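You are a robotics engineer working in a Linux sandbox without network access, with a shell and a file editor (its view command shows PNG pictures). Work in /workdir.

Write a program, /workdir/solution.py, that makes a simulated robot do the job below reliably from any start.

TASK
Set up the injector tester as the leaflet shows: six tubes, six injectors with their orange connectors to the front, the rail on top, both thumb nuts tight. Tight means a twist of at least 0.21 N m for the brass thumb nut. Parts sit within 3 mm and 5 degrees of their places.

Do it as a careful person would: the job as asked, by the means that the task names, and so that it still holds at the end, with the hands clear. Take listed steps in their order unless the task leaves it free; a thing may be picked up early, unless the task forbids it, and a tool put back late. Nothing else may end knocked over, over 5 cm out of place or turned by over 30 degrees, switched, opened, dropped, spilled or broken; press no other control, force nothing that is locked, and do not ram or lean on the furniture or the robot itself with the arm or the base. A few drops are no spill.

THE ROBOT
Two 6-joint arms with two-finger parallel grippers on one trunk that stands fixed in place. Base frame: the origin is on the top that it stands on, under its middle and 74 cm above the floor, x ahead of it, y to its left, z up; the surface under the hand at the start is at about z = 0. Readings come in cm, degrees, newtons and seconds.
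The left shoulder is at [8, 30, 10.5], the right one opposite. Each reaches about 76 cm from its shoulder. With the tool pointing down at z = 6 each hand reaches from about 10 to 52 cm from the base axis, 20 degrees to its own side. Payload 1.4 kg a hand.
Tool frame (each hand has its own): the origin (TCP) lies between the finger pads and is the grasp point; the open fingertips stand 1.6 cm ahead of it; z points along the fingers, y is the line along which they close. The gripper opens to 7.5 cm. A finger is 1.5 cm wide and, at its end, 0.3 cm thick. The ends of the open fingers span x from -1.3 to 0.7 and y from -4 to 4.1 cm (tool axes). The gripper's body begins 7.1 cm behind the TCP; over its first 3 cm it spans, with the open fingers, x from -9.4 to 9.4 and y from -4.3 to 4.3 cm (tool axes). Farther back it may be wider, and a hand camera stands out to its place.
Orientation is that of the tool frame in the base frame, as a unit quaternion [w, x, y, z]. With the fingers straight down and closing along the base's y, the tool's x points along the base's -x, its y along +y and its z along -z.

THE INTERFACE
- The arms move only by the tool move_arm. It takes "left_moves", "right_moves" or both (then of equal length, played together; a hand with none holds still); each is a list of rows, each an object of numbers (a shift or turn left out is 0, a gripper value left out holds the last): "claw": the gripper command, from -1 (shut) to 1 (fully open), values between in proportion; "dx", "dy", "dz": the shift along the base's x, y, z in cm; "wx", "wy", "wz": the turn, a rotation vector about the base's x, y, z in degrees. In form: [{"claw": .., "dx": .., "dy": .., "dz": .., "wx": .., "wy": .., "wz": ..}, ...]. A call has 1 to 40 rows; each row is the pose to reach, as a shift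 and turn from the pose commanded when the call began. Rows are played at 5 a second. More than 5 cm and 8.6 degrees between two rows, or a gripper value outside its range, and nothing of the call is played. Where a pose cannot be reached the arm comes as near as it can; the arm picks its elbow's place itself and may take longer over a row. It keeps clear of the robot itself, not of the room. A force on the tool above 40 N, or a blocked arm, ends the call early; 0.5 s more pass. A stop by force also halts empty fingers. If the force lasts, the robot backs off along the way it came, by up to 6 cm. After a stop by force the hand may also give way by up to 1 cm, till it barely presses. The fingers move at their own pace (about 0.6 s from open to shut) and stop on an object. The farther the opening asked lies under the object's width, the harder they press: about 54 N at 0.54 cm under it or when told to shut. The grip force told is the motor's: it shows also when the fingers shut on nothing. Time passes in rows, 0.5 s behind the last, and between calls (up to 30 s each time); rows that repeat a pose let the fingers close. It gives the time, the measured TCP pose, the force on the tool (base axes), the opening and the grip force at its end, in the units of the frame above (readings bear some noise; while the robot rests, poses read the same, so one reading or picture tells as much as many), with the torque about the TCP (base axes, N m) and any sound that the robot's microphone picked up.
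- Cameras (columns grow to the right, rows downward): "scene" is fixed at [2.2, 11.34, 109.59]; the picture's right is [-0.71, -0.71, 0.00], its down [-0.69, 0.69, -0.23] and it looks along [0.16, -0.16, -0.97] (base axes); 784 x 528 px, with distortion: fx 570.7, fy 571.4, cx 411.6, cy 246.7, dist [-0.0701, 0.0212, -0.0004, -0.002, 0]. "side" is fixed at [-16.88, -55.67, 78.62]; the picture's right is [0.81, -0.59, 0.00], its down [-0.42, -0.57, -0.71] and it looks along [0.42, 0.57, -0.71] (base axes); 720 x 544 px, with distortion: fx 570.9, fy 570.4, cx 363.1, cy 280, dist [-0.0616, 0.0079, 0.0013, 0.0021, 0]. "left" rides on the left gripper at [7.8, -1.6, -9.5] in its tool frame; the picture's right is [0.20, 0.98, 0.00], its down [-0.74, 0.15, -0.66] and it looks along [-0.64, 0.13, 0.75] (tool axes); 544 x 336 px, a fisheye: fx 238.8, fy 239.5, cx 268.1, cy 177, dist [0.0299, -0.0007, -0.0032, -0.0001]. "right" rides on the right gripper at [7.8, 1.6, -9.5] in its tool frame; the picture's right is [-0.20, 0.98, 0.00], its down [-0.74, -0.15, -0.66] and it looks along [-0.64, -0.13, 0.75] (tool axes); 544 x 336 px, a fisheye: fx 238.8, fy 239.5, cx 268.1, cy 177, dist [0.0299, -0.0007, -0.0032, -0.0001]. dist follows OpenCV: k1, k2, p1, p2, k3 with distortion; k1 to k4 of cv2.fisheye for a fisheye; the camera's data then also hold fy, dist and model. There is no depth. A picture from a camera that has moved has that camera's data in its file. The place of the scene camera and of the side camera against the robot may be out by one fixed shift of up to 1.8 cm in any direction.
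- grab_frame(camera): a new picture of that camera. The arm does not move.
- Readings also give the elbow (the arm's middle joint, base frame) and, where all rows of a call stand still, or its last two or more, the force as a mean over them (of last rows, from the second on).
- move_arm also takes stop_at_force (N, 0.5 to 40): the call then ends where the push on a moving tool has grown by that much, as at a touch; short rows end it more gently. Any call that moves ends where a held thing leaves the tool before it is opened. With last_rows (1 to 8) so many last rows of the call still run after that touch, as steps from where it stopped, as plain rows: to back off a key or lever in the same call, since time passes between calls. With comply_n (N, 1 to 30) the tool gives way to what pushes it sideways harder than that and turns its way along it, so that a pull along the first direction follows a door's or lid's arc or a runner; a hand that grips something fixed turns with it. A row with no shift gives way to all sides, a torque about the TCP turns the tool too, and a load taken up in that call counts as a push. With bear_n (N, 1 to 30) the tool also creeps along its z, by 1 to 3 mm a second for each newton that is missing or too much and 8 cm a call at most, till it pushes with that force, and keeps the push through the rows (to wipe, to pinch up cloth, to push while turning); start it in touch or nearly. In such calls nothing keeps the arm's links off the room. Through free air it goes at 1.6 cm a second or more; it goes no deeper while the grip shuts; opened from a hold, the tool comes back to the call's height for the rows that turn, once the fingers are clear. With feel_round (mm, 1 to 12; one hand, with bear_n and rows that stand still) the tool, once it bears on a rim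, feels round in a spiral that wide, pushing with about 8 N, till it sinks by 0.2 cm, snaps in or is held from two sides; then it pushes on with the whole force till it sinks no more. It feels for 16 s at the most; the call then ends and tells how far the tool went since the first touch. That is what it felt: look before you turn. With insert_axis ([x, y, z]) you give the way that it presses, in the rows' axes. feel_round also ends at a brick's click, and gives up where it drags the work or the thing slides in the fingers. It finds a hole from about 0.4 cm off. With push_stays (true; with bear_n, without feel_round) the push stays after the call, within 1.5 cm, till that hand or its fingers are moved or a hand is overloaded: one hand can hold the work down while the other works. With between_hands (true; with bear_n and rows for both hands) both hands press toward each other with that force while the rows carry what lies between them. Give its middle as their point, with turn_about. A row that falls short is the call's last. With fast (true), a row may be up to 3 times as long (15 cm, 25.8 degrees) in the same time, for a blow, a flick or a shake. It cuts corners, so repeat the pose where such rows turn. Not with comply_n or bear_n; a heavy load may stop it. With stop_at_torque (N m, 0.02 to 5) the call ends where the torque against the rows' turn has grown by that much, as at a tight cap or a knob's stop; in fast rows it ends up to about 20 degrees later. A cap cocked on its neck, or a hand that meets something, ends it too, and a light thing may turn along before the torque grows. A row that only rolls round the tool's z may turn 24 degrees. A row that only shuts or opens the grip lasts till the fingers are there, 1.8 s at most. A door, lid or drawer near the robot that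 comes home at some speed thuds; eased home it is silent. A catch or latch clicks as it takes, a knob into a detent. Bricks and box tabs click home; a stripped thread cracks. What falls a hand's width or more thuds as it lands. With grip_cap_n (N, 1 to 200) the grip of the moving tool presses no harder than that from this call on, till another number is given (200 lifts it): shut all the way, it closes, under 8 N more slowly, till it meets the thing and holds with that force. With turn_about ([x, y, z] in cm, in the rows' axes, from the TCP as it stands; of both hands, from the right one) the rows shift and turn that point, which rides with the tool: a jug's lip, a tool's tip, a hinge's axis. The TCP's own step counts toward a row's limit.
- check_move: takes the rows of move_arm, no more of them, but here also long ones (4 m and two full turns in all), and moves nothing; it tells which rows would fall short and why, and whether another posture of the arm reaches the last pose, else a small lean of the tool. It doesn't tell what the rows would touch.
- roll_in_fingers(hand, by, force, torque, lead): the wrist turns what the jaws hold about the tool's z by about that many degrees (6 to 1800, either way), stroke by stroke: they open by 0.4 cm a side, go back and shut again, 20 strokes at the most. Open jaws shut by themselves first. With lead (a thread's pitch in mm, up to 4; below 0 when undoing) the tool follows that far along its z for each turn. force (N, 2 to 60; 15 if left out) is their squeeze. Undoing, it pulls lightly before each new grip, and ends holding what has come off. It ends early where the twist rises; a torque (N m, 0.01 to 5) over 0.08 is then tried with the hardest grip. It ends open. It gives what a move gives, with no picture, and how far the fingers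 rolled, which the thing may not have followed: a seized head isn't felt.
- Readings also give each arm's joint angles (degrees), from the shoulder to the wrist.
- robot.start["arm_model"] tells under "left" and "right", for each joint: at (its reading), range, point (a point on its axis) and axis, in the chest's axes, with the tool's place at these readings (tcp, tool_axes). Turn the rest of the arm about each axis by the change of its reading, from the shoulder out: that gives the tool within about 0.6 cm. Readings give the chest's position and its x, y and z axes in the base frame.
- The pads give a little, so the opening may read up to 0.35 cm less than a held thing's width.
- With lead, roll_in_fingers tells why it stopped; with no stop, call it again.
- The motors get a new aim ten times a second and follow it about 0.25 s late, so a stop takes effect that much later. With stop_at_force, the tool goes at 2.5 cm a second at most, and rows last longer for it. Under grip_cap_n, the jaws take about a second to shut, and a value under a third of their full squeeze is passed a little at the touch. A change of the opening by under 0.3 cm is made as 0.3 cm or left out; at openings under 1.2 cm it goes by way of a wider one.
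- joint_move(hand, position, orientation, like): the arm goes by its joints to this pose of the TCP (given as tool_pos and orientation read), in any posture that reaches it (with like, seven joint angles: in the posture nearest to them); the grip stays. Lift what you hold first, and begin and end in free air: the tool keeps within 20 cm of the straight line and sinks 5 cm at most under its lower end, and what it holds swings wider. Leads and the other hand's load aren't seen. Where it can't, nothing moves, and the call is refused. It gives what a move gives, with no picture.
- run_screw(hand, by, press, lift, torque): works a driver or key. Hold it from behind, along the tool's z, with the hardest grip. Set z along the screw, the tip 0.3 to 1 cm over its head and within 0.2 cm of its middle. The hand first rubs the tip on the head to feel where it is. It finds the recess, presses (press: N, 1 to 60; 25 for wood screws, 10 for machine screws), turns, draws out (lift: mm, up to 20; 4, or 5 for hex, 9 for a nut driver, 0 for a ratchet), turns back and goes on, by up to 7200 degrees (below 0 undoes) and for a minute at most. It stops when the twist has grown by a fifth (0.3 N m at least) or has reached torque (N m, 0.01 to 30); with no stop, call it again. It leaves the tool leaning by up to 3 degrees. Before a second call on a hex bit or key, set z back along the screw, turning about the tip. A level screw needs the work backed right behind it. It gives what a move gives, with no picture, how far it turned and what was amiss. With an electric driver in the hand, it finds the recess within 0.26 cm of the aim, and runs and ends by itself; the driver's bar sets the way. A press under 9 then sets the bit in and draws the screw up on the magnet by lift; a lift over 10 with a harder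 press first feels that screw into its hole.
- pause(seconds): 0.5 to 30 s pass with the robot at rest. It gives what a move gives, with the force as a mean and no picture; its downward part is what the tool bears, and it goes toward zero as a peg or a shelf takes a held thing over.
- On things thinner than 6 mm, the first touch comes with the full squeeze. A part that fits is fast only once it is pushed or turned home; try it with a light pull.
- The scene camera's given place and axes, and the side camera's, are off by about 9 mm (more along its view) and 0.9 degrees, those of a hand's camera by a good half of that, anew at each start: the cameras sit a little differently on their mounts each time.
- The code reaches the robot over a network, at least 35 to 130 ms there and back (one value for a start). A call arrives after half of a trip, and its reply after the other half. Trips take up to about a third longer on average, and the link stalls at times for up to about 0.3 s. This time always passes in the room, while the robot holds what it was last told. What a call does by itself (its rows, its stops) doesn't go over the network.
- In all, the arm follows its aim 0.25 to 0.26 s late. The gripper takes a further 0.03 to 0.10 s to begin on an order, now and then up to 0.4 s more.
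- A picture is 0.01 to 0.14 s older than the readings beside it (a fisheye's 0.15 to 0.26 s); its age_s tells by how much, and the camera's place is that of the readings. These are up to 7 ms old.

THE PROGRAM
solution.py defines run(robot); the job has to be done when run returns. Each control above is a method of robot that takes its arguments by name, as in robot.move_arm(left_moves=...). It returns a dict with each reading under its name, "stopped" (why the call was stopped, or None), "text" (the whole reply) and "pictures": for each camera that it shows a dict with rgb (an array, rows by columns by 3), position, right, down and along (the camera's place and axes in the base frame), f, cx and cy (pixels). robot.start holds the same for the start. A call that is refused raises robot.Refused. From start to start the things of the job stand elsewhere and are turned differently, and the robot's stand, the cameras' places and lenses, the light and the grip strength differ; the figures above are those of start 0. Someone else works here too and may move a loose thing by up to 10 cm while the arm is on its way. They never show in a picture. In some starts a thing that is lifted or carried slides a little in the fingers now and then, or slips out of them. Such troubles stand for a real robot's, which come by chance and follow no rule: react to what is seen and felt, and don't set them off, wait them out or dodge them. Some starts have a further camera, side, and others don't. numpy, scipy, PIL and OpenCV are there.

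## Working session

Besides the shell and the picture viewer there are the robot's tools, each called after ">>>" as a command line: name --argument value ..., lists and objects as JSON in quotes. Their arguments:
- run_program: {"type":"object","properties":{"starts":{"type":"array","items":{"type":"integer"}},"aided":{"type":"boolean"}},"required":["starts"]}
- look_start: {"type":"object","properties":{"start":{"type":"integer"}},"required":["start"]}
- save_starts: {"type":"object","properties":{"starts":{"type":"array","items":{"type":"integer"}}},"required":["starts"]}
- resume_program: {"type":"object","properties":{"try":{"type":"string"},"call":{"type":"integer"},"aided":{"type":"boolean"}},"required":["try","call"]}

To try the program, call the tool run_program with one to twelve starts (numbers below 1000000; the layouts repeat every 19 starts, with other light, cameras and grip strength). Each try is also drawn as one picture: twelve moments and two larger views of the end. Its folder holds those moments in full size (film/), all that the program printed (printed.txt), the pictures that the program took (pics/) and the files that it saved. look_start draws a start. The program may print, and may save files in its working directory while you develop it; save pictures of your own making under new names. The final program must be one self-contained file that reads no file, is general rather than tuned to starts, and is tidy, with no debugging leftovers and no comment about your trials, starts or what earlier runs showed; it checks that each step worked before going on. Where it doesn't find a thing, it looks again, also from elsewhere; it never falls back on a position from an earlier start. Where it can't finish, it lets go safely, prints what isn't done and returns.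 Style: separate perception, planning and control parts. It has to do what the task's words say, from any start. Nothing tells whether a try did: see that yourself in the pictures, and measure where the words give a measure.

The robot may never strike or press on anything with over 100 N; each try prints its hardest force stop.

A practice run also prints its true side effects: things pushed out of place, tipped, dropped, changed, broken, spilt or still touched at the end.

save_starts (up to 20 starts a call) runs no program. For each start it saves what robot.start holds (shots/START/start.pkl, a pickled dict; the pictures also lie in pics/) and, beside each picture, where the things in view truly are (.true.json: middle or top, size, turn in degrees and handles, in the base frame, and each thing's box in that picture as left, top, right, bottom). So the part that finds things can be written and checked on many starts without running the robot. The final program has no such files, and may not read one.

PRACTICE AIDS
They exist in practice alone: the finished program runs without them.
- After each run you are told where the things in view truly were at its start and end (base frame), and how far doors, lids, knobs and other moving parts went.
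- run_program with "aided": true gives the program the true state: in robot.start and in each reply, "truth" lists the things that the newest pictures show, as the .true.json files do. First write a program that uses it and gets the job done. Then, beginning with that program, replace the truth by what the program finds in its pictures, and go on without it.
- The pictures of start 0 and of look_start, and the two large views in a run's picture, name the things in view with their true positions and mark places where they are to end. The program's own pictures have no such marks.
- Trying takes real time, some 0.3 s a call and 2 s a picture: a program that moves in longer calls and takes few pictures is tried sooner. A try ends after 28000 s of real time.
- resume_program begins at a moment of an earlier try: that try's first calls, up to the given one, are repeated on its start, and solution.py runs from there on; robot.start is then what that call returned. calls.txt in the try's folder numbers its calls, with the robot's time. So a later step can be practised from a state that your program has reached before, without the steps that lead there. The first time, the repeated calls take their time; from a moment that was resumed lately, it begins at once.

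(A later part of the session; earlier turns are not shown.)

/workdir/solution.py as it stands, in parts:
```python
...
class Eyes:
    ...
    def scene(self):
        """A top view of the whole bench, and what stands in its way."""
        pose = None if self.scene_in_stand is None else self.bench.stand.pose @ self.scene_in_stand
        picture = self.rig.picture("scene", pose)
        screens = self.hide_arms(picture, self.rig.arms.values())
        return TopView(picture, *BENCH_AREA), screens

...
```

```bash
cd /workdir; cmp solution.py dev/final_v11.py && cmp solution.py runs/050_start500/solution.py && echo same; ls runs/050_start500 runs/050_start500/film; cat runs/050_*/printed.txt | sort | uniq -c; awk '{$1=$2=$3="";print}' runs/050_*/calls.txt | sort | uniq -c | sort -rn | head -5; grep -h "TROUBLE" runs/049_*/notes.txt | cut -c1-210; for d in runs/050_*; do echo $d $(ls $d/pics | grep -c "scene.png"); done
```

```text
same
runs/050_start500:
calls.txt
film
film.png
pics
printed.txt
solution.py

runs/050_start500/film:
00_0s.png
01_45s.png
02_120s.png
03_182s.png
04_338s.png
05_549s.png
06_770s.png
07_1201s.png
08_1406s.png
09_1647s.png
10_2025s.png
11_2287s.png
     12 All steps are carried out.
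   9440    move_arm
   2304    grab_frame
[466] CARRY TROUBLE the left arm stopped: stopped in row 3 (left hand): the held thing left the tool; the commanded pose is now the measured one []
[466] TROUBLE the left arm stopped: stopped in row 3 (left hand): the held thing left the tool; the commanded pose is now the measured one []
[504] CARRY TROUBLE the left arm stopped: stopped in row 3 (left hand): the held thing left the tool; the commanded pose is now the measured one []
[504] TROUBLE the left arm stopped: stopped in row 3 (left hand): the held thing left the tool; the commanded pose is now the measured one []
[290] CARRY TROUBLE the right arm stopped: stopped in row 25 (right hand): the held thing left the tool; the commanded pose is now the measured one ['heard: thud']
[290] TROUBLE the right arm stopped: stopped in row 25 (right hand): the held thing left the tool; the commanded pose is now the measured one ['heard: thud']
[413] CARRY TROUBLE there is no room to take the injector as planned []
[413] TROUBLE there is no room to take the injector as planned []
[529] CARRY TROUBLE something is not where it was []
[529] TROUBLE something is not where it was []
[126] CARRY TROUBLE the left arm stopped: stopped in row 5 (left hand): the held thing left the tool; the commanded pose is now the measured one []
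[126] TROUBLE the left arm stopped: stopped in row 5 (left hand): the held thing left the tool; the commanded pose is now the measured one []
[522] CARRY TROUBLE the right arm stopped: stopped in row 4 (right hand): the held thing left the tool; the commanded pose is now the measured one []
[522] TROUBLE the right arm stopped: stopped in row 4 (right hand): the held thing left the tool; the commanded pose is now the measured one []
[550] CARRY TROUBLE the fingers missed the rail []
[550] TROUBLE the fingers missed the rail []
[290] CARRY TROUBLE there is no room to take the injector as planned []
[290] TROUBLE there is no room to take the injector as planned []
[240] CARRY TROUBLE the tube is not in the fingers as it should be []
[240] TROUBLE the tube is not in the fingers as it should be []
[323] CARRY TROUBLE the left arm stopped: stopped in row 3 (left hand): the held thing left the tool; the commanded pose is now the measured one []
[323] TROUBLE the left arm stopped: stopped in row 3 (left hand): the held thing left the tool; the commanded pose is now the measured one []
[554] CARRY TROUBLE something is not where it was []
[554] TROUBLE something is not where it was []
runs/050_start500 4
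runs/050_start501 6
runs/050_start502 9
runs/050_start503 4
runs/050_start504 5
runs/050_start505 5
runs/050_start506 8
runs/050_start507 6
runs/050_start508 4
runs/050_start509 4
runs/050_start510 4
runs/050_start511 5
```

View /workdir/runs/050_start503/film.png

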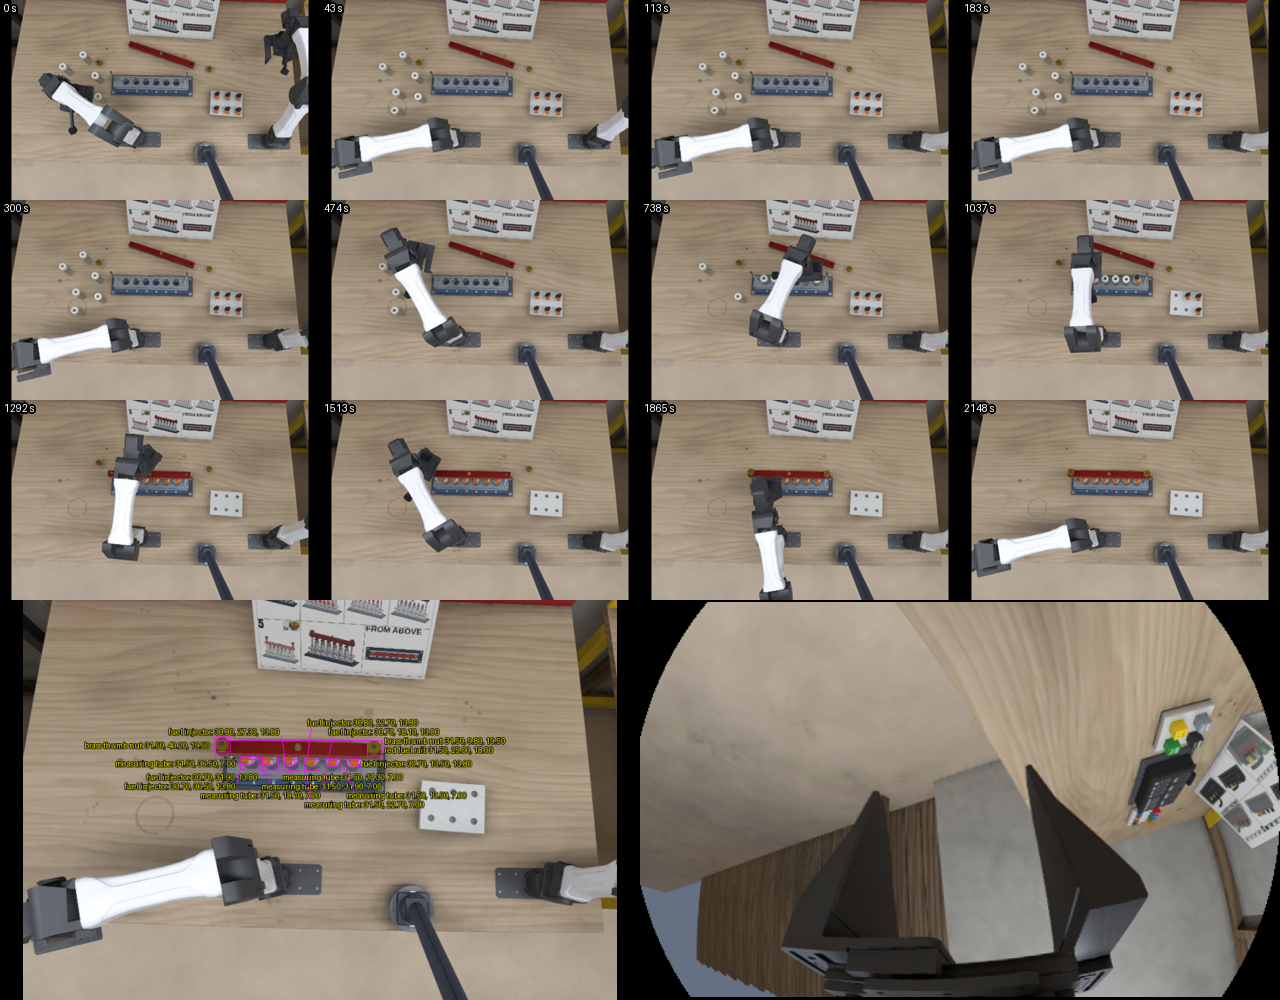

